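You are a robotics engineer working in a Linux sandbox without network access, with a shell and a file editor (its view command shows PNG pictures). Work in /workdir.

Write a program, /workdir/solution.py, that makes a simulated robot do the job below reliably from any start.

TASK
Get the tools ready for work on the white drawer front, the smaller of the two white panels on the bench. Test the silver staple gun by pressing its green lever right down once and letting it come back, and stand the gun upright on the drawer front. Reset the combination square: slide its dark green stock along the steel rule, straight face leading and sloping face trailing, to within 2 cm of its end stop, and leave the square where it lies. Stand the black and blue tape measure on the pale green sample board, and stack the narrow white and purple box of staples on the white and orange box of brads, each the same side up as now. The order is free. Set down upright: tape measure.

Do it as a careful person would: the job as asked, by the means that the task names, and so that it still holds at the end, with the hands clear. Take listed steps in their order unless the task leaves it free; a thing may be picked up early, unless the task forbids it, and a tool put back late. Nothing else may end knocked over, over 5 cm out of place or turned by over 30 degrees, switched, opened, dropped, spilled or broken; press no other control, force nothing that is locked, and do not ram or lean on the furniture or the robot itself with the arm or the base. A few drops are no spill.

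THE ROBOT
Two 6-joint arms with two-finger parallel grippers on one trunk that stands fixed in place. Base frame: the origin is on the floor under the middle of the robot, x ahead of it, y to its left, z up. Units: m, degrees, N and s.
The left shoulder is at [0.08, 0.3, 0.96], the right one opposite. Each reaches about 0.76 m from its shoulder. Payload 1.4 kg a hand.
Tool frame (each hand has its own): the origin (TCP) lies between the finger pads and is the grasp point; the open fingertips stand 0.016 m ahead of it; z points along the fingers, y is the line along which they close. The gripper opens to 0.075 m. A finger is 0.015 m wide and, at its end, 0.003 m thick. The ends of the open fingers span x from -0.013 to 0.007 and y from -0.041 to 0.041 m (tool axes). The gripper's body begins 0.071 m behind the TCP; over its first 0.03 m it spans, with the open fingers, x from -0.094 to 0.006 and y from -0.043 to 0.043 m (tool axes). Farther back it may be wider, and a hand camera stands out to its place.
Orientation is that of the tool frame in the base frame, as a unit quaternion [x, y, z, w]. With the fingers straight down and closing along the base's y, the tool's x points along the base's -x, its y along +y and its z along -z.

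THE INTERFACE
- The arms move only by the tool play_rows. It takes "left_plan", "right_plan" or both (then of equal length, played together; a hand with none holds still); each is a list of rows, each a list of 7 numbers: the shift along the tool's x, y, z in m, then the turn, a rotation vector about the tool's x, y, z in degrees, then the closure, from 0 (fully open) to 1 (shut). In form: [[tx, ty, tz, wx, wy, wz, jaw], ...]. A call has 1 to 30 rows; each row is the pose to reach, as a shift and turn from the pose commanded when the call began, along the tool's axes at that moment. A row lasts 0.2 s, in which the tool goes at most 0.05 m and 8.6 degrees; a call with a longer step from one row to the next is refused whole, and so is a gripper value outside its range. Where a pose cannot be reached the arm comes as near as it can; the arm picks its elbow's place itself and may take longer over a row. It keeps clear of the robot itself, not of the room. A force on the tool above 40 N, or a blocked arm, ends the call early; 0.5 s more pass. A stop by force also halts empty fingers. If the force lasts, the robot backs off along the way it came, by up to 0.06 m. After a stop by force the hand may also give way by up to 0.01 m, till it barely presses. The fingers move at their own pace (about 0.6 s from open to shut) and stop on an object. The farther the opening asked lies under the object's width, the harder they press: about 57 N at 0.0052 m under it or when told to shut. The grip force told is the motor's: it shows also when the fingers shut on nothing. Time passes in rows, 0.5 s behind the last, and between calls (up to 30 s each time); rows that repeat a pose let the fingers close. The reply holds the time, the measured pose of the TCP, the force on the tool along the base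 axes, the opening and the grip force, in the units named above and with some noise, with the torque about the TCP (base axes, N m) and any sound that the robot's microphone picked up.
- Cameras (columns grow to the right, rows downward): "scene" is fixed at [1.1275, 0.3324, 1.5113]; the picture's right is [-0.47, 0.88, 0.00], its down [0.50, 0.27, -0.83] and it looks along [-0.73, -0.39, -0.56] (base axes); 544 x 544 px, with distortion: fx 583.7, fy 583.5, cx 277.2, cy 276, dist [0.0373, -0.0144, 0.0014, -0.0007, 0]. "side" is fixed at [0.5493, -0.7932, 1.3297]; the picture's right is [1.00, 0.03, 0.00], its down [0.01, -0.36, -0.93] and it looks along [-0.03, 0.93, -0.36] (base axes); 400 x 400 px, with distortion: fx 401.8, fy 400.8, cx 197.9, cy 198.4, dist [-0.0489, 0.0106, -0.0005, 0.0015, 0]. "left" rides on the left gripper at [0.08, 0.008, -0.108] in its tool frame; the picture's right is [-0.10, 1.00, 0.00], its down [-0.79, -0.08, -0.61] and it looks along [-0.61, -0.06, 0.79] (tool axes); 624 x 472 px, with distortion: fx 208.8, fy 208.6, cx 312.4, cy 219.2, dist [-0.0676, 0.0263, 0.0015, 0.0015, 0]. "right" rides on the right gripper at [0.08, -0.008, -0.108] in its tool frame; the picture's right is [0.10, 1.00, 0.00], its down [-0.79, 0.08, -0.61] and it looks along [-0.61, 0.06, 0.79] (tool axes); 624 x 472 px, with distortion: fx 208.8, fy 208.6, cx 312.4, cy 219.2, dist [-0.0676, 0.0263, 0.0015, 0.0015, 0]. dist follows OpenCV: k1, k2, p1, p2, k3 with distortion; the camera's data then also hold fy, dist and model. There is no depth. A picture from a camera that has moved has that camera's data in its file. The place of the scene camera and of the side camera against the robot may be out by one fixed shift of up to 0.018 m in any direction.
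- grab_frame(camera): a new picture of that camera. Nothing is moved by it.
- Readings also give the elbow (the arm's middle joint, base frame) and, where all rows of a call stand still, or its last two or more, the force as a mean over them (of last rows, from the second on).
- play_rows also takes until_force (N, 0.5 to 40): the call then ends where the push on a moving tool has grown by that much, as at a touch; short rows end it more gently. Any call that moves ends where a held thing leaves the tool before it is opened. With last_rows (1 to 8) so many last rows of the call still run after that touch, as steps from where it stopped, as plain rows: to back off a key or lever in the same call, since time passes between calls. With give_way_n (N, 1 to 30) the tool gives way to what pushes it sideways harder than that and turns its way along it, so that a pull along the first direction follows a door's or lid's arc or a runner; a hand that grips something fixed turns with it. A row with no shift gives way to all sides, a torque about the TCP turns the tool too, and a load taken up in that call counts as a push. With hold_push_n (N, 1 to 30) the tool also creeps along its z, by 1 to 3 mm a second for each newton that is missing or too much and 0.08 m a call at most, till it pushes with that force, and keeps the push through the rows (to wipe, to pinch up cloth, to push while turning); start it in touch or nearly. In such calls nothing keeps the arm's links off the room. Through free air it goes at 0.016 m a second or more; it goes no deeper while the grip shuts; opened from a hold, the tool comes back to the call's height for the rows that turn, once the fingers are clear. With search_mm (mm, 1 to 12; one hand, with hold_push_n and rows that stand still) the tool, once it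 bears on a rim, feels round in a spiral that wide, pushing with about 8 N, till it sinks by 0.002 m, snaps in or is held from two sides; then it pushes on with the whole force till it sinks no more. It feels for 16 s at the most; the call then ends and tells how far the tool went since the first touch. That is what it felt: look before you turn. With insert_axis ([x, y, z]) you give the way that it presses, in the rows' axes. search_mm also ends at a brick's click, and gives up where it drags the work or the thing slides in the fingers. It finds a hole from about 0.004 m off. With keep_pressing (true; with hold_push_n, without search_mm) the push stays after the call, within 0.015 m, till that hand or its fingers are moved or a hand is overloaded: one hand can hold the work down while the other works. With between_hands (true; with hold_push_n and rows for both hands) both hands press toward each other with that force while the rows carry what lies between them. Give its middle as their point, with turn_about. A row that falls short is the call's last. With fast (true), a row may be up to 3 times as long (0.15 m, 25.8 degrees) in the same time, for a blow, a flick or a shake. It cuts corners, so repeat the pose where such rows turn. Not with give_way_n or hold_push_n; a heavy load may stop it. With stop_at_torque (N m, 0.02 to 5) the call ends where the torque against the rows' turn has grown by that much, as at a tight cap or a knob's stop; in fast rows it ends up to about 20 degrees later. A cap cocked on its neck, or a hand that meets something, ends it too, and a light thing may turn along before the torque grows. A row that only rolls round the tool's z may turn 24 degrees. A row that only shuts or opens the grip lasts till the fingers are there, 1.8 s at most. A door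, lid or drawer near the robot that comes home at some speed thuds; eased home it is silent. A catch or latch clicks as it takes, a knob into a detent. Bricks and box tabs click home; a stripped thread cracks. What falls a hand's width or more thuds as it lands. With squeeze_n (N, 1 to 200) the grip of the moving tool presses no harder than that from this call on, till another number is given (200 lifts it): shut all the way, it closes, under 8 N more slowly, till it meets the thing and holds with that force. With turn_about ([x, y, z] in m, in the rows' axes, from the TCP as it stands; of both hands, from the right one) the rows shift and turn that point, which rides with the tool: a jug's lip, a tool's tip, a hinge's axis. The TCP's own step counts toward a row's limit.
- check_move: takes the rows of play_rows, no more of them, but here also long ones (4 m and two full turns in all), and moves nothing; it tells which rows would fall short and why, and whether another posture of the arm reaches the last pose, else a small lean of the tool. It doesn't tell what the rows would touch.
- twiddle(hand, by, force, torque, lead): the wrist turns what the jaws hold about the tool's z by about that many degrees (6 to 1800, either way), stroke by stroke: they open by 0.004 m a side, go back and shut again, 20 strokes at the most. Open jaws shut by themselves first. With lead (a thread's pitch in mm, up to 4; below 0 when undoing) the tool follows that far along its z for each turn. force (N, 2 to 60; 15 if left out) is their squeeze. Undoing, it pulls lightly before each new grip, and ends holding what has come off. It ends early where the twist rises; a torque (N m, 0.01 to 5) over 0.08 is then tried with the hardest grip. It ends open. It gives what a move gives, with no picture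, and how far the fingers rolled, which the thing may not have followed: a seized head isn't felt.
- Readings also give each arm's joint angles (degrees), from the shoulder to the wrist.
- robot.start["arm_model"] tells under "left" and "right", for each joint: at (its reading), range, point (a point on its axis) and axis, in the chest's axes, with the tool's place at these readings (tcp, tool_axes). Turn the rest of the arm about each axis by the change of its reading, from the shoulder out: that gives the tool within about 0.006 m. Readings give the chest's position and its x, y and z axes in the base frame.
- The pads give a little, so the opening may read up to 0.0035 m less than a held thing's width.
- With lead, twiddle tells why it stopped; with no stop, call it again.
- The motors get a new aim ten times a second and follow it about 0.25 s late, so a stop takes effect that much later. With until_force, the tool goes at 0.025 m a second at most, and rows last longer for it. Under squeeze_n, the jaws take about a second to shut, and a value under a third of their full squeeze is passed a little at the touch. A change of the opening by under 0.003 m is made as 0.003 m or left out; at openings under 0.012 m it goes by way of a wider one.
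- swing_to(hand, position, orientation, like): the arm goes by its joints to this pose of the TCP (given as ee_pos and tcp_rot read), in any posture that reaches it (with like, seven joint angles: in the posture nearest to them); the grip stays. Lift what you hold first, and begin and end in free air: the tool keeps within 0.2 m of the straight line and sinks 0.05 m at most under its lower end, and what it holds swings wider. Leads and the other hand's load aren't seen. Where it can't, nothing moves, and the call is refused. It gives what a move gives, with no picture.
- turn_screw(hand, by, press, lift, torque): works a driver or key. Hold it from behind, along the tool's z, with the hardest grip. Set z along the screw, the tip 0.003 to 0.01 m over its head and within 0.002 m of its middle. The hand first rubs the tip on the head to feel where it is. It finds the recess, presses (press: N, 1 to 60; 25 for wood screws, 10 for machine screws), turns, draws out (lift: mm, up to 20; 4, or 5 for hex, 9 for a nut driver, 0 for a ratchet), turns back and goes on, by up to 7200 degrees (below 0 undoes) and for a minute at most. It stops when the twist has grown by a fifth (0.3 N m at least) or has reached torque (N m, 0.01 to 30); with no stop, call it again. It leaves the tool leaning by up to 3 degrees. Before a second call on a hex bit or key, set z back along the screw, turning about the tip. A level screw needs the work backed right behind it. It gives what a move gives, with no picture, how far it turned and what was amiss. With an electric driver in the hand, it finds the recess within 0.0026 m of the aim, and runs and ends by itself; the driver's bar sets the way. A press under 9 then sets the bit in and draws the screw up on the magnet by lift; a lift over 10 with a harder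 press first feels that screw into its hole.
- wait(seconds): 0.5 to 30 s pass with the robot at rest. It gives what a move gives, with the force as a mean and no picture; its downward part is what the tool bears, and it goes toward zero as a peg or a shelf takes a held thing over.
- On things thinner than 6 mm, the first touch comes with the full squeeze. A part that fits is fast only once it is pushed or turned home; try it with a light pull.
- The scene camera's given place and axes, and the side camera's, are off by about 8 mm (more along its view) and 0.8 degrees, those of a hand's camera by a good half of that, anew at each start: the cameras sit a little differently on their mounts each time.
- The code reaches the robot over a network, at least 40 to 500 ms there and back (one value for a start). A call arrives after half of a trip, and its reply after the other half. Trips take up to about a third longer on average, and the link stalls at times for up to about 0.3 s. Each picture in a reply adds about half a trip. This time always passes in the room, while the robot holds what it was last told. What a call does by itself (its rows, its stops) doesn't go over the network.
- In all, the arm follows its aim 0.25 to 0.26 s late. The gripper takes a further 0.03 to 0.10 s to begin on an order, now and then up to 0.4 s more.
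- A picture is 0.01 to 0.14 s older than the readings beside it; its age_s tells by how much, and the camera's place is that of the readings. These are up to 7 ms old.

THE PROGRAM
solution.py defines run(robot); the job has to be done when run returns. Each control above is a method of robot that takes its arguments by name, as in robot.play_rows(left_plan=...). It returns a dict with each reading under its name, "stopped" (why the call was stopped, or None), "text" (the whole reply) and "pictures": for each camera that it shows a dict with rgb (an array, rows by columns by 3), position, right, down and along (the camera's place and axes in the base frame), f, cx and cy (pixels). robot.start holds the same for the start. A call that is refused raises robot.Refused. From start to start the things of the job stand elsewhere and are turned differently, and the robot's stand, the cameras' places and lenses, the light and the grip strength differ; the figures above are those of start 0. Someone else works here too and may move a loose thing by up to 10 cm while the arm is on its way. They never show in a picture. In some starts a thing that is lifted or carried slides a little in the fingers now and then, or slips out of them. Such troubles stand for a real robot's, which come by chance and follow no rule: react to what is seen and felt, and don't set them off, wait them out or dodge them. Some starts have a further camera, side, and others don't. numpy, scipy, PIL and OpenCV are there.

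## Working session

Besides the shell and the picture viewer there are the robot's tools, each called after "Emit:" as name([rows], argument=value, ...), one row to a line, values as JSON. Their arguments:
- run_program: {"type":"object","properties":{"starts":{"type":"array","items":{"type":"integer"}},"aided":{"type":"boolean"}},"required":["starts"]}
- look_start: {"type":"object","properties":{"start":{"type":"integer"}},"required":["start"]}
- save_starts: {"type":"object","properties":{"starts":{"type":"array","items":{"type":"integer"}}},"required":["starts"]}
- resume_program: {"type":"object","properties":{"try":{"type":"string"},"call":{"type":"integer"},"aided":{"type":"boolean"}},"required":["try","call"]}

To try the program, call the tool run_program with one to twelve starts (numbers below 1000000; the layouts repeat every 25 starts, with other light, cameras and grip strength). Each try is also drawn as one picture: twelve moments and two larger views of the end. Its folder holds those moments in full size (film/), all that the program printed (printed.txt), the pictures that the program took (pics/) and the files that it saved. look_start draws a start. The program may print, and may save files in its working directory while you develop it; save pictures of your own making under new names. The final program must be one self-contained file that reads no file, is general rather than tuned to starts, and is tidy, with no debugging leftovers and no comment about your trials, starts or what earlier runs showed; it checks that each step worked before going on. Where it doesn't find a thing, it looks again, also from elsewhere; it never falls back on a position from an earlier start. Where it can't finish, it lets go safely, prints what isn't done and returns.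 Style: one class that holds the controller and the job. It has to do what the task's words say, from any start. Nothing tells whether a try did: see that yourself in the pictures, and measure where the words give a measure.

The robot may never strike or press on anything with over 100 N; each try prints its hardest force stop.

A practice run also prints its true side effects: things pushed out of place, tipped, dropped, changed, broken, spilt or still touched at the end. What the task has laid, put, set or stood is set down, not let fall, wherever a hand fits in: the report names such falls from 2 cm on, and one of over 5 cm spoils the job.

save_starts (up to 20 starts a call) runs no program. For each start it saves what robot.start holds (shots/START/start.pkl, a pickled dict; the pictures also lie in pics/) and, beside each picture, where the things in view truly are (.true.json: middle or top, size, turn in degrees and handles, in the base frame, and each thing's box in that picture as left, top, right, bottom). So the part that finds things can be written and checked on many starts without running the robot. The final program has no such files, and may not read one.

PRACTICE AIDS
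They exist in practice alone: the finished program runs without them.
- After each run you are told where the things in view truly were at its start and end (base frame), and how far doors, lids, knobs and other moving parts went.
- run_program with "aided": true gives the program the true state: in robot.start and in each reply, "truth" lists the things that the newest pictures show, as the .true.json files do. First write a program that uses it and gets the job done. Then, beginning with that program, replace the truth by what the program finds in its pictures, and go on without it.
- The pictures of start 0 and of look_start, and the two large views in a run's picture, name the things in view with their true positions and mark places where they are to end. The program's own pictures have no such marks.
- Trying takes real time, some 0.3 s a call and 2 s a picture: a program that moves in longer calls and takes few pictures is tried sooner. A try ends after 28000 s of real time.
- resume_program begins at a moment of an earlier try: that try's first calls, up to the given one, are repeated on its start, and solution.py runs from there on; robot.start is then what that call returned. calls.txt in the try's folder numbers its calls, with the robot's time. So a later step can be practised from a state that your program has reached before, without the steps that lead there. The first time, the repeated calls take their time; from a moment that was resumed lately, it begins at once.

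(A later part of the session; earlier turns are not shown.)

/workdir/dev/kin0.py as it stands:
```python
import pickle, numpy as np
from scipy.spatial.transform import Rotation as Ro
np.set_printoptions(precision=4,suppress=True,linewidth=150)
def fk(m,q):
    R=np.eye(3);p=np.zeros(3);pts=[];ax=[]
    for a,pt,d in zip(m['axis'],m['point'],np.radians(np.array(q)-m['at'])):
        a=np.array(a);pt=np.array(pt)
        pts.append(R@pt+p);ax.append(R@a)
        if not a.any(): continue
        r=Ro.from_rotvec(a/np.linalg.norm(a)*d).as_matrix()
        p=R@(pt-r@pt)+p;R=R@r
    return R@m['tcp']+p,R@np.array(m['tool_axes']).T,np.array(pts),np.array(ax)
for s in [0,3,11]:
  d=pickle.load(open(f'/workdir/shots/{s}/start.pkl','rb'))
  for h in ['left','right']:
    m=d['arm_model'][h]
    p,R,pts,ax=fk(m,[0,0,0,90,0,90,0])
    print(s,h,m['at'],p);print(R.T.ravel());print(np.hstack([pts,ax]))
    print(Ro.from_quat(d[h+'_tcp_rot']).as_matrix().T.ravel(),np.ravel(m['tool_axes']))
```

View /workdir/view/h.jpg

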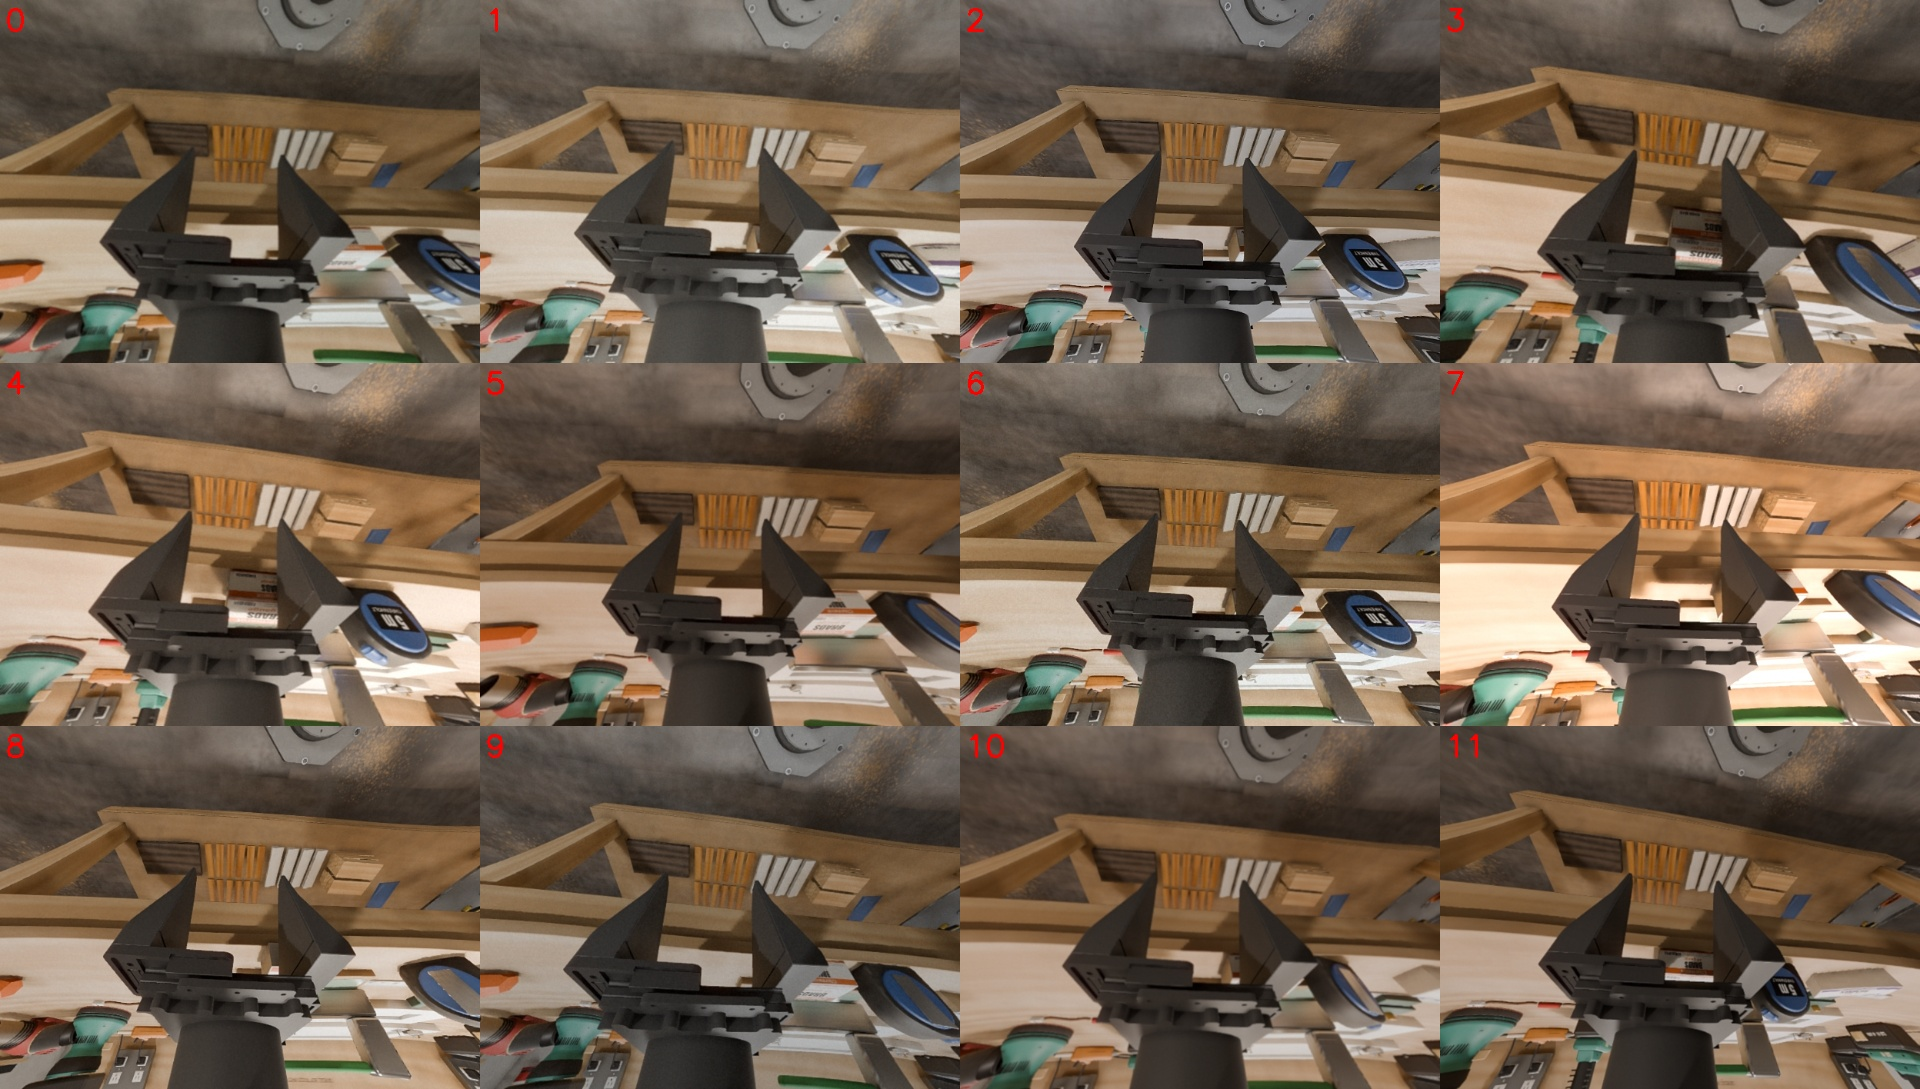

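```bash
cd /workdir; cat > dev/base.py <<'E'
import pickle, time
import numpy as np
from scipy.spatial.transform import Rotation as Ro
np.set_printoptions(precision=4,suppress=True,linewidth=170)
SIDE={'left':1,'right':-1}
def rz(a): return Ro.from_rotvec([0,0,np.radians(a)]).as_matrix()
def ry(a): return Ro.from_rotvec([0,np.radians(a),0]).as_matrix()
def rx(a): return Ro.from_rotvec([np.radians(a),0,0]).as_matrix()
DOWN=np.diag([-1.,1,-1])
def ori(az,tilt,roll=0): return rz(az)@ry(-tilt)@DOWN@rz(roll)
def ik(hand,p,R):
    """joint angles (az, shoulder, elbow, pitch, yaw, roll) in deg and reach margin"""
    p=np.asarray(p,float);R=np.asarray(R)
    x,z=R[...,:,0],R[...,:,2]
    w=p-0.1663*z-0.044*x-np.array([0.06,0.3*SIDE[hand],0.96])
    az=np.arctan2(w[...,1],w[...,0]);c,s=np.cos(az),np.sin(az)
    zr,zs=z[...,0]*c+z[...,1]*s,-z[...,0]*s+z[...,1]*c
    pit=np.arctan2(-z[...,2],zr)
    yaw=np.arcsin(np.clip(zs,-1,1))
    r=np.hypot(w[...,0],w[...,1])-0.02-0.074*np.cos(pit);h=w[...,2]+0.074*np.sin(pit)
    d=np.hypot(r,h);a,b=0.264,0.25224
    A=np.arccos(np.clip((a*a+d*d-b*b)/(2*a*d),-1,1));E=np.arccos(np.clip((a*a+b*b-d*d)/(2*a*b),-1,1))
    q2=np.pi/2-np.arctan2(h,r)-A
    q3=np.pi-E+np.arctan2(0.06,0.245)
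    q4=pit-(q2+q3-np.pi/2)
    up=np.stack([np.sin(pit)*c,np.sin(pit)*s,np.cos(pit)],-1)
    roll=np.arctan2((R[...,:,1]*up).sum(-1),-(x*up).sum(-1))
    return np.degrees(np.stack([az,q2,q3,q4,yaw,roll],-1)),a+b-d
class Bot:
    def __init__(s,robot):
        s.r=robot;s.last=robot.start;s.log=[];s.n=0
        s.cmd={h:s.pose(h) for h in SIDE};s.jaw={h:0. for h in SIDE}
    def pose(s,h): return np.array(s.last[h+'_ee_pos']),Ro.from_quat(s.last[h+'_tcp_rot']).as_matrix()
    def rows(s,h,way,step=0.04,ang=7):
        p0,R0=s.cmd[h];p,R=p0,R0;out=[]
        for q,Q in way:
            q=np.array(q,float);w=Ro.from_matrix(R.T@Q).as_rotvec()
            n=max(1,int(np.ceil(max(np.linalg.norm(q-p)/step,np.degrees(np.linalg.norm(w))/ang))))
            for k in range(1,n+1): out.append((p+(q-p)*k/n,R@Ro.from_rotvec(w*k/n).as_matrix()))
            p,R=q,Q
        return out
    def go(s,h,way,jaw=None,step=0.04,ang=7,hold=1,verbose=False,**kw):
        if jaw is not None: s.jaw[h]=jaw
        out=s.rows(h,way,step,ang);out+=[out[-1]]*hold
        for i in range(0,len(out),30):
            p0,R0=s.cmd[h]
            rows=[[*map(float,R0.T@(p-p0)),*map(float,Ro.from_matrix(R0.T@R).as_rotvec(degrees=True)),float(s.jaw[h])] for p,R in out[i:i+30]]
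            s.last=s.r.play_rows(**{h+'_plan':rows},**kw);s.n+=1
            s.cmd[h]=out[i:i+30][-1]
            if verbose or s.last['stopped']: print(s.last['text'],list(s.last['pictures']),s.last['stopped'])
            if s.last['stopped']: s.cmd[h]=s.pose(h);break
        s.show(h)
        return s.last
    def show(s,h):
        p,R=s.pose(h);c,C=s.cmd[h]
        print(s.n,'t=%.1f'%s.last['clock'],h,'p',p,'err mm',np.round((p-c)*1000,1),'rot',np.round(Ro.from_matrix(R@C.T).as_rotvec(degrees=True),1),'F',s.last[h+'_wrist_force'],'T',s.last[h+'_ft_torque'],'w',s.last[h+'_width'],s.last[h+'_grip_force'],'q',s.last[h+'_joint angles'])
    def snap(s,cam,tag=''):
        r=s.r.grab_frame(camera=cam);s.n+=1
        s.log.append(dict(tag=tag,cam=cam,pic=r['pictures'][cam],truth=r.get('truth'),read={k:v for k,v in s.last.items() if k not in('pictures','truth','arm_model')},reply={k:v for k,v in r.items() if k not in('pictures','truth')}))
        return r
    def save(s): pickle.dump(s.log,open('log.pkl','wb'))
E
cat > dev/t_ik.py <<'E'
from base import *
from kin0 import fk
d=pickle.load(open('/workdir/shots/0/start.pkl','rb'))
for h in SIDE:
  for q in ([20,30,0,80,20,70,40],[-30,50,0,60,-20,130,-100]):
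    p,R,_,_=fk(d['arm_model'][h],q);print(h,q,ik(h,p+[0,0,.96],R))
for t in range(0,91,10):
    out=[]
    for z in (0.89,0.93,0.97,1.05):
      for roll in (0,90):
        xs=np.arange(0.3,0.9,0.005);P=np.stack([xs,xs*0-0.3,xs*0+z],-1)
        q,m=ik('right',P,ori(0,t,roll)[None].repeat(len(xs),0))
        ok=(m>0.008)&(abs(q[:,3])<86)&(q[:,1]<116)
        out.append('%.3f'%(xs[ok].max()-0.06) if ok.any() else '  -  ')
    print(t,out)
E
cd dev; python3 t_ik.py | tail -14
cat > e1.py <<'E'
def run(robot):
    b=Bot(robot)
    print(robot.start.keys())
    for h in SIDE:
        p,R=b.cmd[h]
        b.go(h,[(p+[-0.02,0,0.12],R)],verbose=True)
    for h,sg in SIDE.items():
        b.go(h,[([0.40,0.18*sg,1.12],ori(-20*sg,15))])
        r=b.snap(h,'look')
    print(r['text'],r.keys())
    b.snap('scene');b.snap('side')
    print(robot.check_move(right_plan=[[0,0,0.5,0,0,0,0]]))
    b.go('left',[([0.42,0.25,1.12],ori(0,15))])
    b.go('right',[([0.50,-0.1,1.10],ori(25,30))]);b.snap('right')
    b.go('right',[([0.50,-0.1,1.05],ori(25,30))]);b.snap('right')
    b.go('right',[([0.60,-0.1,1.05],ori(25,50))]);b.snap('right');b.snap('scene');b.snap('side')
    b.go('right',[([0.45,-0.1,1.10],ori(25,10))]);b.snap('right')
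    b.go('right',[([0.45,-0.1,1.10],ori(25,10,-80))]);b.snap('right')
    b.go('right',[([0.45,-0.1,1.10],ori(25,10,80))]);b.snap('right');b.snap('scene');b.snap('side')
    b.go('right',[([0.45,-0.1,1.15],ori(0,0,0))]);b.snap('right')
    b.go('left',[([0.42,0.12,1.2],ori(-80,75))]);b.snap('left')
    b.go('right',[([0.45,-0.1,1.15],ori(0,0,0))],jaw=1,hold=4);b.snap('left');b.snap('right')
    b.go('right',[([0.45,-0.1,1.15],ori(0,0,80))],jaw=0,hold=4);b.snap('left')
    b.save()
E
cat base.py e1.py > ../solution.py
```

```text
left [20, 30, 0, 80, 20, 70, 40] (array([-19.9966,  30.0075,  80.0018,  19.9923, -20.0005, -40.0043]), np.float64(0.0838293687529355))
left [-30, 50, 0, 60, -20, 130, -100] (array([ 29.9964,  50.0229,  59.9473, -19.9689,  40.0064,  99.9951]), np.float64(0.04134507718338176))
right [20, 30, 0, 80, 20, 70, 40] (array([20.0062, 30.0095, 79.9936, 20.0024, 19.9926, 40.0068]), np.float64(0.08380900141874537))
right [-30, 50, 0, 60, -20, 130, -100] (array([-29.9968,  50.0237,  59.9374, -19.9562, -40.0066, -99.9993]), np.float64(0.04132759576192829))
0 ['0.450', '0.495', '0.425', '0.470', '0.385', '0.425', '  -  ', '  -  ']
10 ['0.495', '0.535', '0.475', '0.520', '0.455', '0.500', '0.340', '0.400']
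20 ['0.535', '0.580', '0.520', '0.565', '0.500', '0.550', '0.445', '0.495']
30 ['0.580', '0.625', '0.565', '0.610', '0.545', '0.595', '0.495', '0.545']
40 ['0.625', '0.665', '0.615', '0.655', '0.595', '0.640', '0.545', '0.600']
50 ['0.670', '0.700', '0.655', '0.695', '0.640', '0.680', '0.600', '0.645']
60 ['0.705', '0.730', '0.695', '0.725', '0.685', '0.715', '0.645', '0.685']
70 ['0.735', '0.750', '0.730', '0.745', '0.720', '0.740', '0.690', '0.720']
80 ['0.755', '0.760', '0.750', '0.760', '0.745', '0.760', '0.725', '0.745']
90 ['0.765', '0.760', '0.765', '0.765', '0.765', '0.765', '0.750', '0.755']
```

Emit:
run_program(starts=[0], aided=true)

```text
start 0: the program ran to its end; ended at 39 s after 35 calls; force stops 0; side effects: none; picture: runs/003_start0/film.png
truly, at the start (base frame, m): staple gun lever middle [0.53, -0.125, 0.985], turned to -0.0 degrees (shut 0.0, open 18.0); staple gun middle [0.53, -0.1, 0.942], turned -90.0 degrees; drawer front middle [0.719, 0.062, 0.889], turned -86.0 degrees; tape measure middle [0.43, -0.04, 0.913], turned -90.0 degrees; painted sample board middle [0.53, -0.135, 0.886], turned -90.0 degrees; square stock middle [0.559, 0.141, 0.888], slid to 0.08 (shut 0.0, open 0.18); staple box middle [0.458, 0.066, 0.892], turned -98.0 degrees; brad box middle [0.43, -0.16, 0.895], turned -90.0 degrees; combination square middle [0.52, 0.13, 0.881], turned -90.0 degrees; lamp lead connector middle [0.675, -0.295, 0.884], turned -90.0 degrees; lamp lead middle [0.68, -0.355, 0.883]; cross-head screwdriver middle [0.52, -0.695, 0.895], turned -90.0 degrees; lamp lead middle [0.68, -0.505, 0.883]
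truly, at the end (base frame, m): staple gun lever middle [0.53, -0.125, 0.985], turned to -0.0 degrees (shut 0.0, open 18.0); staple gun middle [0.53, -0.1, 0.942], turned -90.0 degrees; drawer front middle [0.719, 0.062, 0.889], turned -86.0 degrees; tape measure middle [0.43, -0.04, 0.913], turned -90.0 degrees; painted sample board middle [0.53, -0.135, 0.886], turned -90.0 degrees; square stock middle [0.559, 0.141, 0.888], slid to 0.08 (shut 0.0, open 0.18); staple box middle [0.458, 0.066, 0.892], turned -98.0 degrees; brad box middle [0.43, -0.16, 0.895], turned -90.0 degrees; combination square middle [0.52, 0.13, 0.881], turned -90.0 degrees; lamp lead connector middle [0.675, -0.295, 0.884], turned -90.0 degrees; lamp lead middle [0.68, -0.355, 0.883]; impact driver direction switch middle [0.744, -0.336, 1.122], turned to -24.0 degrees (shut -24.0, open 24.0); impact driver middle [0.771, -0.332, 1.023], turned 10.0 degrees; lamp lead splice middle [0.68, -0.43, 0.883], turned -90.0 degrees; impact driver battery middle [0.78, -0.33, 0.905], turned 10.0 degrees; impact driver trigger middle [0.809, -0.325, 1.04], slid to -0.0 (shut 0.0, open 0.008)
truly, parts that move: staple gun lever turns from 0 (shut) to 18 (open) degrees: -0 at the start, -0 to -0 on the way, -0 at the end; square stock slides from 0 (shut) to 180 (open) mm: 80 at the start, 80 to 80 on the way, 80 at the end; impact driver direction switch turns from -24 (shut) to 24 (open) degrees: -24 at the start, -24 to -24 on the way, -24 at the end; impact driver battery left release key turns from 0 (shut) to 8 (open) degrees: -0 at the start, -0 to -0 on the way, -0 at the end; impact driver trigger slides from 0 (shut) to 8 (open) mm: -0 at the start, -0 to -0 on the way, -0 at the end
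me': 'impact driver direction switch', 'centre': [0.744, -0.336, 1.122], 'handles': [[0.746, -0.336, 1.126]], 'moves': 'turns', 'axis': [0.17, -0.98, 0.0], 'pivot': [0.741, -0.337, 1.114], 'now': -24.0, 'shut_open': [-24.0, 24.0]}, {'name': 'impact driver', 'centre': [0.771, -0.332, 1.023], 'size': [0.122, 0.062, 0.184], 'yaw': 10.0, 'tilt': 180, 'foot_top_z': [0.931, 1.114]}], 'pictures': {}}
9 t=9.2 left p [0.3495 0.3108 1.06  ] err mm [-70.5  60.8 -60. ] rot [1.  6.9 9.2] F [-3.1, -0.1, -1.5] T [-0.04, 0.01, -0.01] w 0.075 0.1 q [-1.8, 9.0, 0.0, 75.4, 87.5, 92.5, 7.0]
10 t=11.0 right p [ 0.4455 -0.1886  1.0216] err mm [-54.5 -88.6 -78.4] rot [ -1.1   8.1 -11. ] F [-5.2, -1.7, -3.1] T [0.0, 0.0, 0.01] w 0.075 0.1 q [15.5, 18.7, 0.0, 73.4, 65.8, 89.1, 2.1]
12 t=12.6 right p [ 0.4421 -0.1889  0.968 ] err mm [-57.9 -88.9 -82. ] rot [ -1.3   8.4 -11. ] F [4.8, 0.9, 1.3] T [-0.03, 0.04, 0.04] w 0.075 0.0 q [15.6, 17.2, 0.0, 87.7, 53.5, 89.1, 2.1]
14 t=14.4 right p [ 0.5372 -0.2012  0.9639] err mm [ -62.8 -101.2  -86.1] rot [ -0.7   7.5 -10.3] F [-0.3, 0.6, 2.1] T [0.01, 0.02, 0.02] w 0.075 0.0 q [10.5, 19.5, 0.0, 93.0, 25.0, 85.9, -1.7]
18 t=17.2 right p [ 0.4065 -0.1787  1.0221] err mm [-43.5 -78.7 -77.9] rot [ -0.    4.9 -10.7] F [-0.8, -0.9, -0.6] T [0.0, 0.04, 0.04] w 0.075 0.2 q [18.2, 28.6, 0.0, 58.3, 87.6, 88.7, 4.1]
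20 t=20.9 right p [ 0.4088 -0.1786  1.0183] err mm [-41.2 -78.6 -81.7] rot [ -0.1   5.5 -11.1] F [4.5, 1.7, 2.2] T [0.01, 0.0, -0.01] w 0.075 0.1 q [25.2, 21.3, 0.0, 70.1, 83.6, 89.3, -68.5]
22 t=26.8 right p [ 0.4084 -0.1785  1.0176] err mm [-41.6 -78.5 -82.4] rot [ -0.7   5.4 -10.5] F [4.0, 1.0, 1.3] T [-0.06, -0.01, 0.03] w 0.075 0.1 q [11.9, 19.6, 0.0, 73.1, 82.6, 88.5, 77.5]
26 t=28.9 right p [ 0.4069 -0.1789  1.0299] err mm [ -43.1  -78.9 -120.1] rot [  4.3  -1.6 -55.5] F [-0.6, 1.3, -0.2] T [-0.06, -0.01, -0.05] w 0.075 0.0 q [11.8, 22.7, 0.0, 66.0, 87.5, 87.7, 67.5]
28 t=33.0 left p [0.3818 0.1836 1.1371] err mm [-38.2  63.6 -62.9] rot [ 1.6  7.  10.2] F [1.6, 0.5, 2.1] T [0.02, 0.04, 0.03] w 0.075 0.0 q [-4.6, -5.2, 0.0, 93.4, 56.0, 22.7, -45.2]
30 t=35.5 right p [ 0.4064 -0.1784  1.03  ] err mm [ -43.6  -78.4 -120. ] rot [  4.4  -1.5 -55.3] F [-2.7, -0.5, -0.3] T [-0.01, -0.01, 0.05] w 0.0 43.6 q [11.9, 22.7, 0.0, 66.0, 87.5, 87.6, 67.3]
33 t=38.6 right p [ 0.4096 -0.1805  1.0271] err mm [ -40.4  -80.5 -122.9] rot [  3.7  -1.6 -25.8] F [3.3, 0.8, 1.9] T [-0.07, 0.03, 0.01] w 0.075 0.0 q [11.6, 14.5, 0.0, 78.1, 84.4, 87.4, 117.5]
```

```bash
cd /workdir; ls -R runs/003_start0 | head -70; cut -c1-900 runs/003_start0/printed.txt | head -90; cat runs/003_start0/calls.txt | cut -c1-200 | head -12
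```

```text
runs/003_start0:
calls.txt
film
film.png
log.pkl
pics
printed.txt
solution.py

runs/003_start0/film:
00_0s.png
01_5s.png
02_7s.png
03_13s.png
04_15s.png
05_21s.png
06_21s.png
07_27s.png
08_27s.png
09_33s.png
10_39s.png
11_39s.png

runs/003_start0/pics:
000_left.json
000_left.png
000_right.json
000_right.png
000_scene.json
000_scene.png
000_side.json
000_side.png
004_left.json
004_left.png
007_right.json
007_right.png
008_scene.json
008_scene.png
009_side.json
009_side.png
013_right.json
013_right.png
016_right.json
016_right.png
018_right.json
018_right.png
019_scene.json
019_scene.png
020_side.json
020_side.png
022_right.json
022_right.png
025_right.json
025_right.png
028_right.json
028_right.png
029_scene.json
029_scene.png
030_side.json
030_side.png
032_right.json
032_right.png
035_left.json
035_left.png
037_left.json
037_left.png
038_right.json
038_right.png
041_left.json
041_left.png
dict_keys(['stopped', 'text', 'clock', 'left_ee_pos', 'left_tcp_rot', 'left_wrist_force', 'left_ft_torque', 'left_width', 'left_grip_force', 'left_joint angles', 'left_elbow', 'right_ee_pos', 'right_tcp_rot', 'right_wrist_force', 'right_ft_torque', 'right_width', 'right_grip_force', 'right_joint angles', 'right_elbow', 'chest position', 'chest axes', 'truth', 'pictures', 'arm_model'])
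clock: 1.7
left_ee_pos: [0.284, 0.2986, 1.0012]
left_tcp_rot: [0.004, 1.0, -0.001, -0.008]
left_wrist_force: [-1.0, 0.1, -3.4]
left_ft_torque: [-0.03, -0.07, 0.06]
left_width: 0.075
left_grip_force: 0.2
left_joint angles: [0.3, 0.0, 0.0, 99.9, 80.9, 89.9, -0.2]
left_elbow: [0.08, 0.2999, 1.224]
right_ee_pos: [0.306, -0.3002, 0.8845]
right_tcp_rot: [0.001, 1.0, 0.004, 0.001]
right_wrist_force: [0.1, -0.7, -0.4]
right_ft_torque: [-0.02, 0.0, -0.02]
right_width: 0.075
right_grip_force: 0.0
right_joint angles: [-0.3, 7.9, 0.0, 118.4, 53.6, 89.6, -0.2]
right_elbow: [0.1161, -0.3001, 1.2212]
left joints allow a turn about the tool's z of: [120.0, -120.0]
chest position: [-0.0, 0.0, 0.9602]
chest axes: [[1.0, 0.0, 0.0], [0.0, 1.0, 0.0], [0.0, 0.0, 1.0]] [] None
1 t=1.7 left p [0.284  0.2986 1.0012] err mm [-1.1 -0.1 -3.3] rot [ 0.   0.8 -0. ] F [-1.0, 0.1, -3.4] T [-0.03, -0.07, 0.06] w 0.075 0.2 q [0.3, 0.0, 0.0, 99.9, 80.9, 89.9, -0.2]
clock: 3.4
left_ee_pos: [0.2842, 0.2984, 1.0011]
left_tcp_rot: [0.004, 1.0, -0.001, -0.007]
left_wrist_force: [-0.6, 0.9, -0.9]
left_ft_torque: [0.01, -0.02, -0.01]
left_width: 0.075
left_grip_force: 0.1
left_joint angles: [0.4, 0.0, 0.0, 99.9, 80.9, 89.9, -0.2]
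left_elbow: [0.08, 0.2999, 1.224]
right_ee_pos: [0.2854, -0.2991, 1.0026]
right_tcp_rot: [0.0, 1.0, 0.003, -0.005]
right_wrist_force: [-1.6, -1.1, -3.7]
right_ft_torque: [-0.03, -0.03, 0.07]
right_width: 0.075
right_grip_force: 0.1
right_joint angles: [-0.1, 0.0, 0.0, 99.6, 81.0, 89.6, -0.1]
right_elbow: [0.08, -0.3001, 1.2242]
right joints allow a turn about the tool's z of: [120.0, -120.0]
chest position: [-0.0, 0.0, 0.9602]
chest axes: [[1.0, 0.0, 0.0], [0.0, 1.0, 0.0], [0.0, 0.0, 1.0]] [] None
2 t=3.4 right p [ 0.2854 -0.2991  1.0026] err mm [-0.6  1.  -1.9] rot [-0.1  0.7  0. ] F [-1.6, -1.1, -3.7] T [-0.03, -0.03, 0.07] w 0.075 0.1 q [-0.1, 0.0, 0.0, 99.6, 81.0, 89.6, -0.1]
3 t=4.9 left p [0.3418 0.2416 1.0599] err mm [-58.2  61.6 -60.1] rot [1.3 7.  9.9] F [-5.3, 1.1, -4.9] T [0.0, -0.05, -0.06] w 0.075 0.1 q [11.2, 8.8, 0.0, 75.8, 87.5, 89.5, 1.2]
5 t=6.6 right p [ 0.3371 -0.246   1.0574] err mm [-62.9 -66.  -62.6] rot [ -1.1   7.7 -10.6] F [-4.5, -0.5, -3.6] T [0.04, -0.03, 0.02] w 0.075 0.0 q [10.4, 7.9, 0.0, 77.4, 87.4, 89.3, 1.2]
taken dict_keys(['stopped', 'text', 'taken', 'truth', 'pictures'])
{'stopped': None, 'text': 'every row is in reach', 'every row is in reach': '', 'truth': [{'name': 'staple gun lever', 'centre': [0.53, -0.125, 0.985], 'handles': [[0.53, -0.16, 0.99]], 'moves': 'turns', 'axis': [1.0, 0.0, 0.0], 'pivot': [0.53, -0.06, 0.985], 'now': -0.0, 'shut_open': [0.0, 18.0]}, {'name': 'staple gun', 'centre': [0.53, -0.1, 0.942], 'size': [0.17, 0.028, 0.1], 'yaw': -90.0, 'tilt': 0, 'foot_top_z': [0.892, 0.992]}, {'name': 'drawer front', 'centre': [0.719, 0.062, 0.889], 'size': [0.45, 0.15, 0.019], 'yaw': -86.0, 'tilt': 0, 'foot_top_z': [0.88, 0.899]}, {'name': 'tape measure', 'centre': [0.43, -0.04, 0.913], 'size': [0.072, 0.032, 0.067], 'yaw': -90.0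, 'tilt': 1, 'foot_top_z': [0.88, 0.947]}, {'name': 'painted sample board', 'centre': [0.53, -0.135, 0.886], 'size': [0.22, 0.13, 0.012], 'yaw': -90.0, 'tilt': 0, 'foot_top_z': [0.88, 0.892]}, {'name': 'square stock', 'c
9 t=9.2 left p [0.3495 0.3108 1.06  ] err mm [-70.5  60.8 -60. ] rot [1.  6.9 9.2] F [-3.1, -0.1, -1.5] T [-0.04, 0.01, -0.01] w 0.075 0.1 q [-1.8, 9.0, 0.0, 75.4, 87.5, 92.5, 7.0]
10 t=11.0 right p [ 0.4455 -0.1886  1.0216] err mm [-54.5 -88.6 -78.4] rot [ -1.1   8.1 -11. ] F [-5.2, -1.7, -3.1] T [0.0, 0.0, 0.01] w 0.075 0.1 q [15.5, 18.7, 0.0, 73.4, 65.8, 89.1, 2.1]
12 t=12.6 right p [ 0.4421 -0.1889  0.968 ] err mm [-57.9 -88.9 -82. ] rot [ -1.3   8.4 -11. ] F [4.8, 0.9, 1.3] T [-0.03, 0.04, 0.04] w 0.075 0.0 q [15.6, 17.2, 0.0, 87.7, 53.5, 89.1, 2.1]
14 t=14.4 right p [ 0.5372 -0.2012  0.9639] err mm [ -62.8 -101.2  -86.1] rot [ -0.7   7.5 -10.3] F [-0.3, 0.6, 2.1] T [0.01, 0.02, 0.02] w 0.075 0.0 q [10.5, 19.5, 0.0, 93.0, 25.0, 85.9, -1.7]
18 t=17.2 right p [ 0.4065 -0.1787  1.0221] err mm [-43.5 -78.7 -77.9] rot [ -0.    4.9 -10.7] F [-0.8, -0.9, -0.6] T [0.0, 0.04, 0.04] w 0.075 0.2 q [18.2, 28.6, 0.0, 58.3, 87.6, 88.7, 4.1]
20 t=20.9 right p [ 0.4088 -0.1786  1.0183] err mm [-41.2 -78.6 -81.7] rot [ -0.1   5.5 -11.1] F [4.5, 1.7, 2.2] T [0.01, 0.0, -0.01] w 0.075 0.1 q [25.2, 21.3, 0.0, 70.1, 83.6, 89.3, -68.5]
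22 t=26.8 right p [ 0.4084 -0.1785  1.0176] err mm [-41.6 -78.5 -82.4] rot [ -0.7   5.4 -10.5] F [4.0, 1.0, 1.3] T [-0.06, -0.01, 0.03] w 0.075 0.1 q [11.9, 19.6, 0.0, 73.1, 82.6, 88.5, 77.5]
26 t=28.9 right p [ 0.4069 -0.1789  1.0299] err mm [ -43.1  -78.9 -120.1] rot [  4.3  -1.6 -55.5] F [-0.6, 1.3, -0.2] T [-0.06, -0.01, -0.05] w 0.075 0.0 q [11.8, 22.7, 0.0, 66.0, 87.5, 87.7, 67.5]
28 t=33.0 left p [0.3818 0.1836 1.1371] err mm [-38.2  63.6 -62.9] rot [ 1.6  7.  10.2] F [1.6, 0.5, 2.1] T [0.02, 0.04, 0.03] w 0.075 0.0 q [-4.6, -5.2, 0.0, 93.4, 56.0, 22.7, -45.2]
30 t=35.5 right p [ 0.4064 -0.1784  1.03  ] err mm [ -43.6  -78.4 -120. ] rot [  4.4  -1.5 -55.3] F [-2.7, -0.5, -0.3] T [-0.01, -0.01, 0.05] w 0.0 43.6 q [11.9, 22.7, 0.0, 66.0, 87.5, 87.6, 67.3]
33 t=38.6 right p [ 0.4096 -0.1805  1.0271] err mm [ -40.4  -80.5 -122.9] rot [  3.7  -1.6 -25.8] F [3.3, 0.8, 1.9] T [-0.07, 0.03, 0.01] w 0.075 0.0 q [11.6, 14.5, 0.0, 78.1, 84.4, 87.4, 117.5]
1 1.7 s play_rows
2 3.4 s play_rows
3 4.9 s play_rows
4 5.2 s grab_frame
5 6.6 s play_rows
6 6.8 s grab_frame
7 7.1 s grab_frame
8 7.4 s grab_frame
9 7.7 s check_move
10 9.2 s play_rows
11 11.0 s play_rows
12 11.2 s grab_frame
```

```bash
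cd /workdir; cat > dev/mont.py <<'E'
import sys,cv2,numpy as np
out=sys.argv[1];cols=int(sys.argv[2]);sc=float(sys.argv[3]);ims=[]
for f in sys.argv[4:]:
    im=cv2.imread(f);im=cv2.resize(im,None,fx=sc,fy=sc,interpolation=cv2.INTER_CUBIC if sc>1 else cv2.INTER_AREA);cv2.putText(im,'/'.join(f.split('/')[-3::2]),(3,14),0,0.45,(0,255,255),1);ims.append(im)
H=max(i.shape[0] for i in ims);W=max(i.shape[1] for i in ims)
ims=[cv2.copyMakeBorder(i,0,H-i.shape[0],0,W-i.shape[1],0) for i in ims]
while len(ims)%cols: ims.append(ims[0]*0)
cv2.imwrite(out,np.vstack([np.hstack(ims[i:i+cols]) for i in range(0,len(ims),cols)]))
E
P=runs/003_start0/pics; python3 dev/mont.py view/a.jpg 3 1 $P/{007_right,013_right,016_right,018_right,019_scene,020_side,025_right,028_right,029_scene}.png
```

```text
(no output)
```

View /workdir/view/a.jpg

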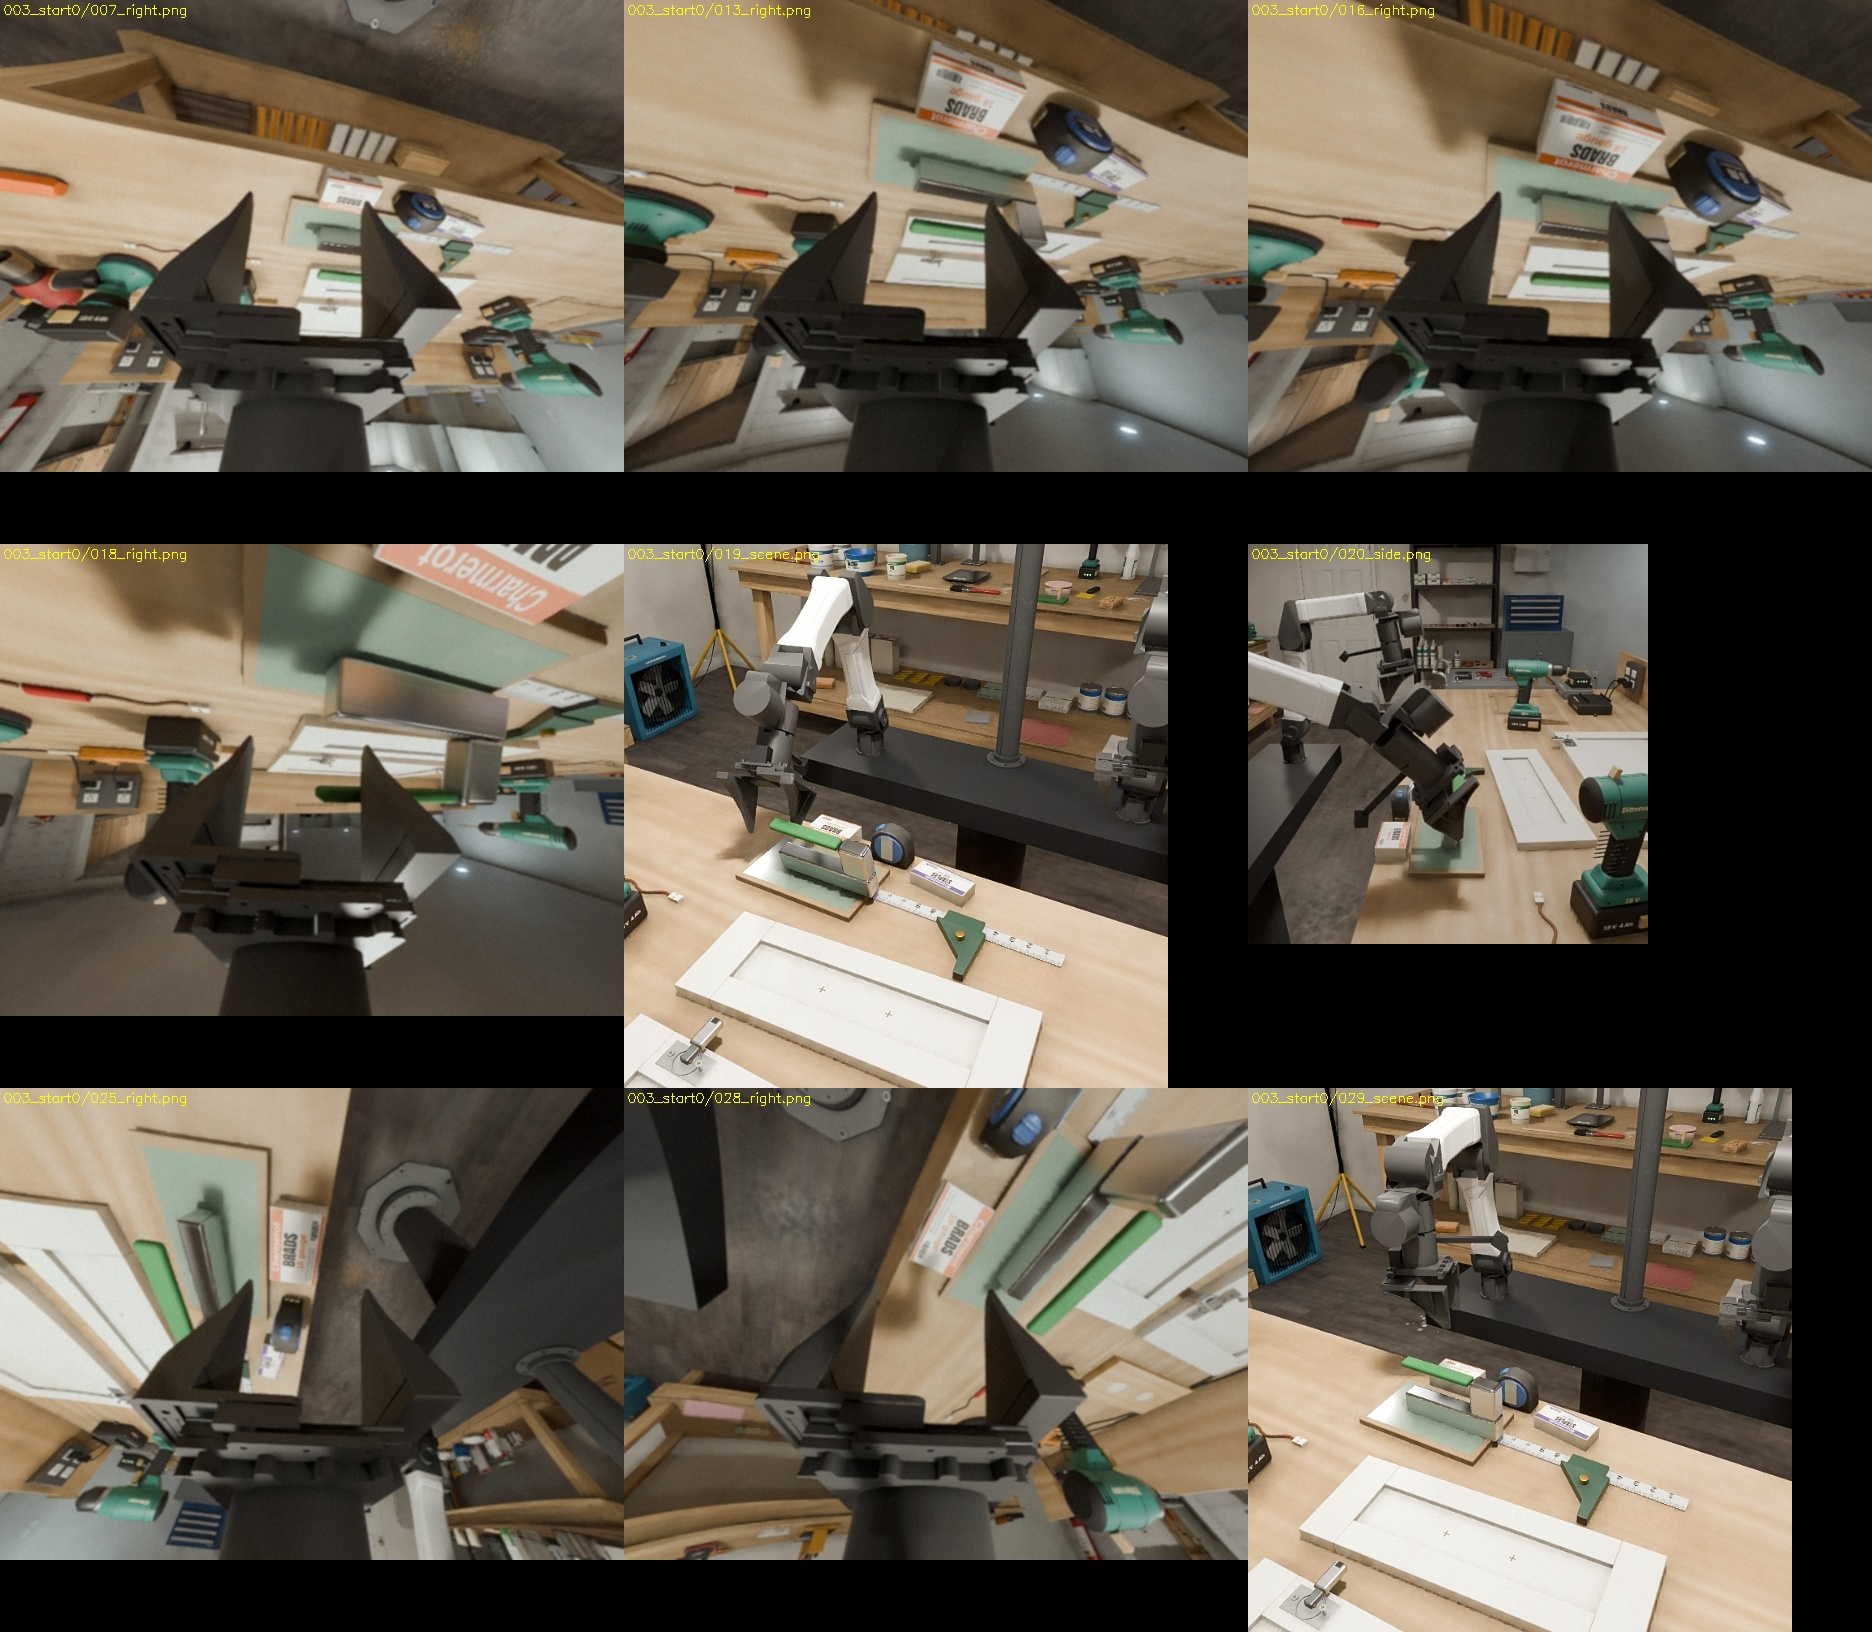

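```bash
cd /workdir; cat >> dev/base.py <<'E'
def fkq(hand,q):
    az,q2,q3,q4,yaw,roll=q
    pit=q2+q3-90+q4
    A=rz(az);p=np.array([0.06,0.3*SIDE[hand],0.96])+A@(np.array([0.02,0,0])+ry(q2)@[0,0,0.264]+ry(q2+q3-90)@[0.245,0,0.06]+ry(pit)@[0.074,0,0])
    R=A@ry(pit)@rz(yaw)@np.array([[0,0,1.],[0,1,0],[-1,0,0]])@rz(roll)
    return p+R@[0.044,0,0.1663],R
def valid(q,m): return (m>0.006)&(abs(q[...,3])<86)&(q[...,1]<116)&(q[...,1]>-80)&(abs(q[...,4])<85)&(abs(q[...,5])<115)&(q[...,2]<170)
def jgo(b,h,p,R,**kw):
    q1,m=ik(h,p,R)
    assert valid(q1,m),(q1,m)
    q0,_=ik(h,*b.cmd[h])
    n=int(np.ceil(max(abs(q1-q0).max()/5,np.linalg.norm(np.array(p)-b.cmd[h][0])/0.035,1)))
    return b.go(h,[fkq(h,q0+(q1-q0)*k/n) for k in range(1,n+1)],step=0.049,ang=8.4,**kw)
E
cd dev; python3 -c "
from base import *
for q in ([20,30,80,20,10,40],[-30,50,60,-20,-40,-100]):
    print(ik('right',*fkq('right',q)))
for h,p,R in [('right',[0.50,-0.05,1.15],ori(30,50)),('right',[0.50,-0.05,1.15],ori(30,50,90)),('left',[0.45,0.18,1.10],ori(0,0)@np.eye(3)),('left',[0.42,0.15,1.12],ori(-70,50)),('left',[0.42,0.15,1.15],ori(-80,70))]:
    print(ik(h,p,R))
"
cat > e2.py <<'E'
def run(robot):
    b=Bot(robot)
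    for h in SIDE:
        p,R=b.cmd[h]
        b.go(h,[(p+[-0.02,0,0.12],R)])
    jgo(b,'left',[0.44,0.13,1.14],ori(-85,70))
    for roll in (0,45,90,-45,-90):
        R=ori(0,70,roll); p=np.array([0.50,-0.06,1.17])+R@[0.044,0,0.05]
        jgo(b,'right',p,R);b.snap('left');b.snap('scene')
    R=ori(0,70,0); p=np.array([0.50,-0.06,1.17])+R@[0.044,0,0.05]
    jgo(b,'right',p,R);b.go('right',[b.cmd['right']],jaw=1,hold=4);b.snap('left');b.snap('right')
    R=ori(0,70,90); p=np.array([0.50,-0.06,1.17])+R@[0.044,0,0.05]
    jgo(b,'right',p,R);b.snap('left')
    b.go('right',[b.cmd['right']],jaw=0.5,hold=4);b.snap('left');b.snap('right')
    b.save()
E
cat base.py e2.py > ../solution.py
```

```text
(array([20., 30., 80., 20., 10., 40.]), np.float64(0.08382487783332465))
(array([ -30.,   50.,   60.,  -20.,  -40., -100.]), np.float64(0.04143826791397354))
(array([29.5081, 27.9924, 40.6642, 61.3444,  0.3768, -0.3162]), np.float64(0.014154918254081328))
(array([22.8509, 15.2585, 67.6017, 47.3601,  5.4706, 85.3906]), np.float64(0.05591107405874096))
(array([-15.456 ,  48.5287,  13.7608, 117.7106,   0.    , -15.456 ]), np.float64(-0.058018405089460434))
(array([ -9.8919,   9.4502,  70.0085,  69.834 , -41.616 ,  48.1941]), np.float64(0.06091833080581682))
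(array([ -1.865 ,   9.7193,  72.542 ,  68.2768, -66.87  ,  58.4387]), np.float64(0.06640594188100529))
```

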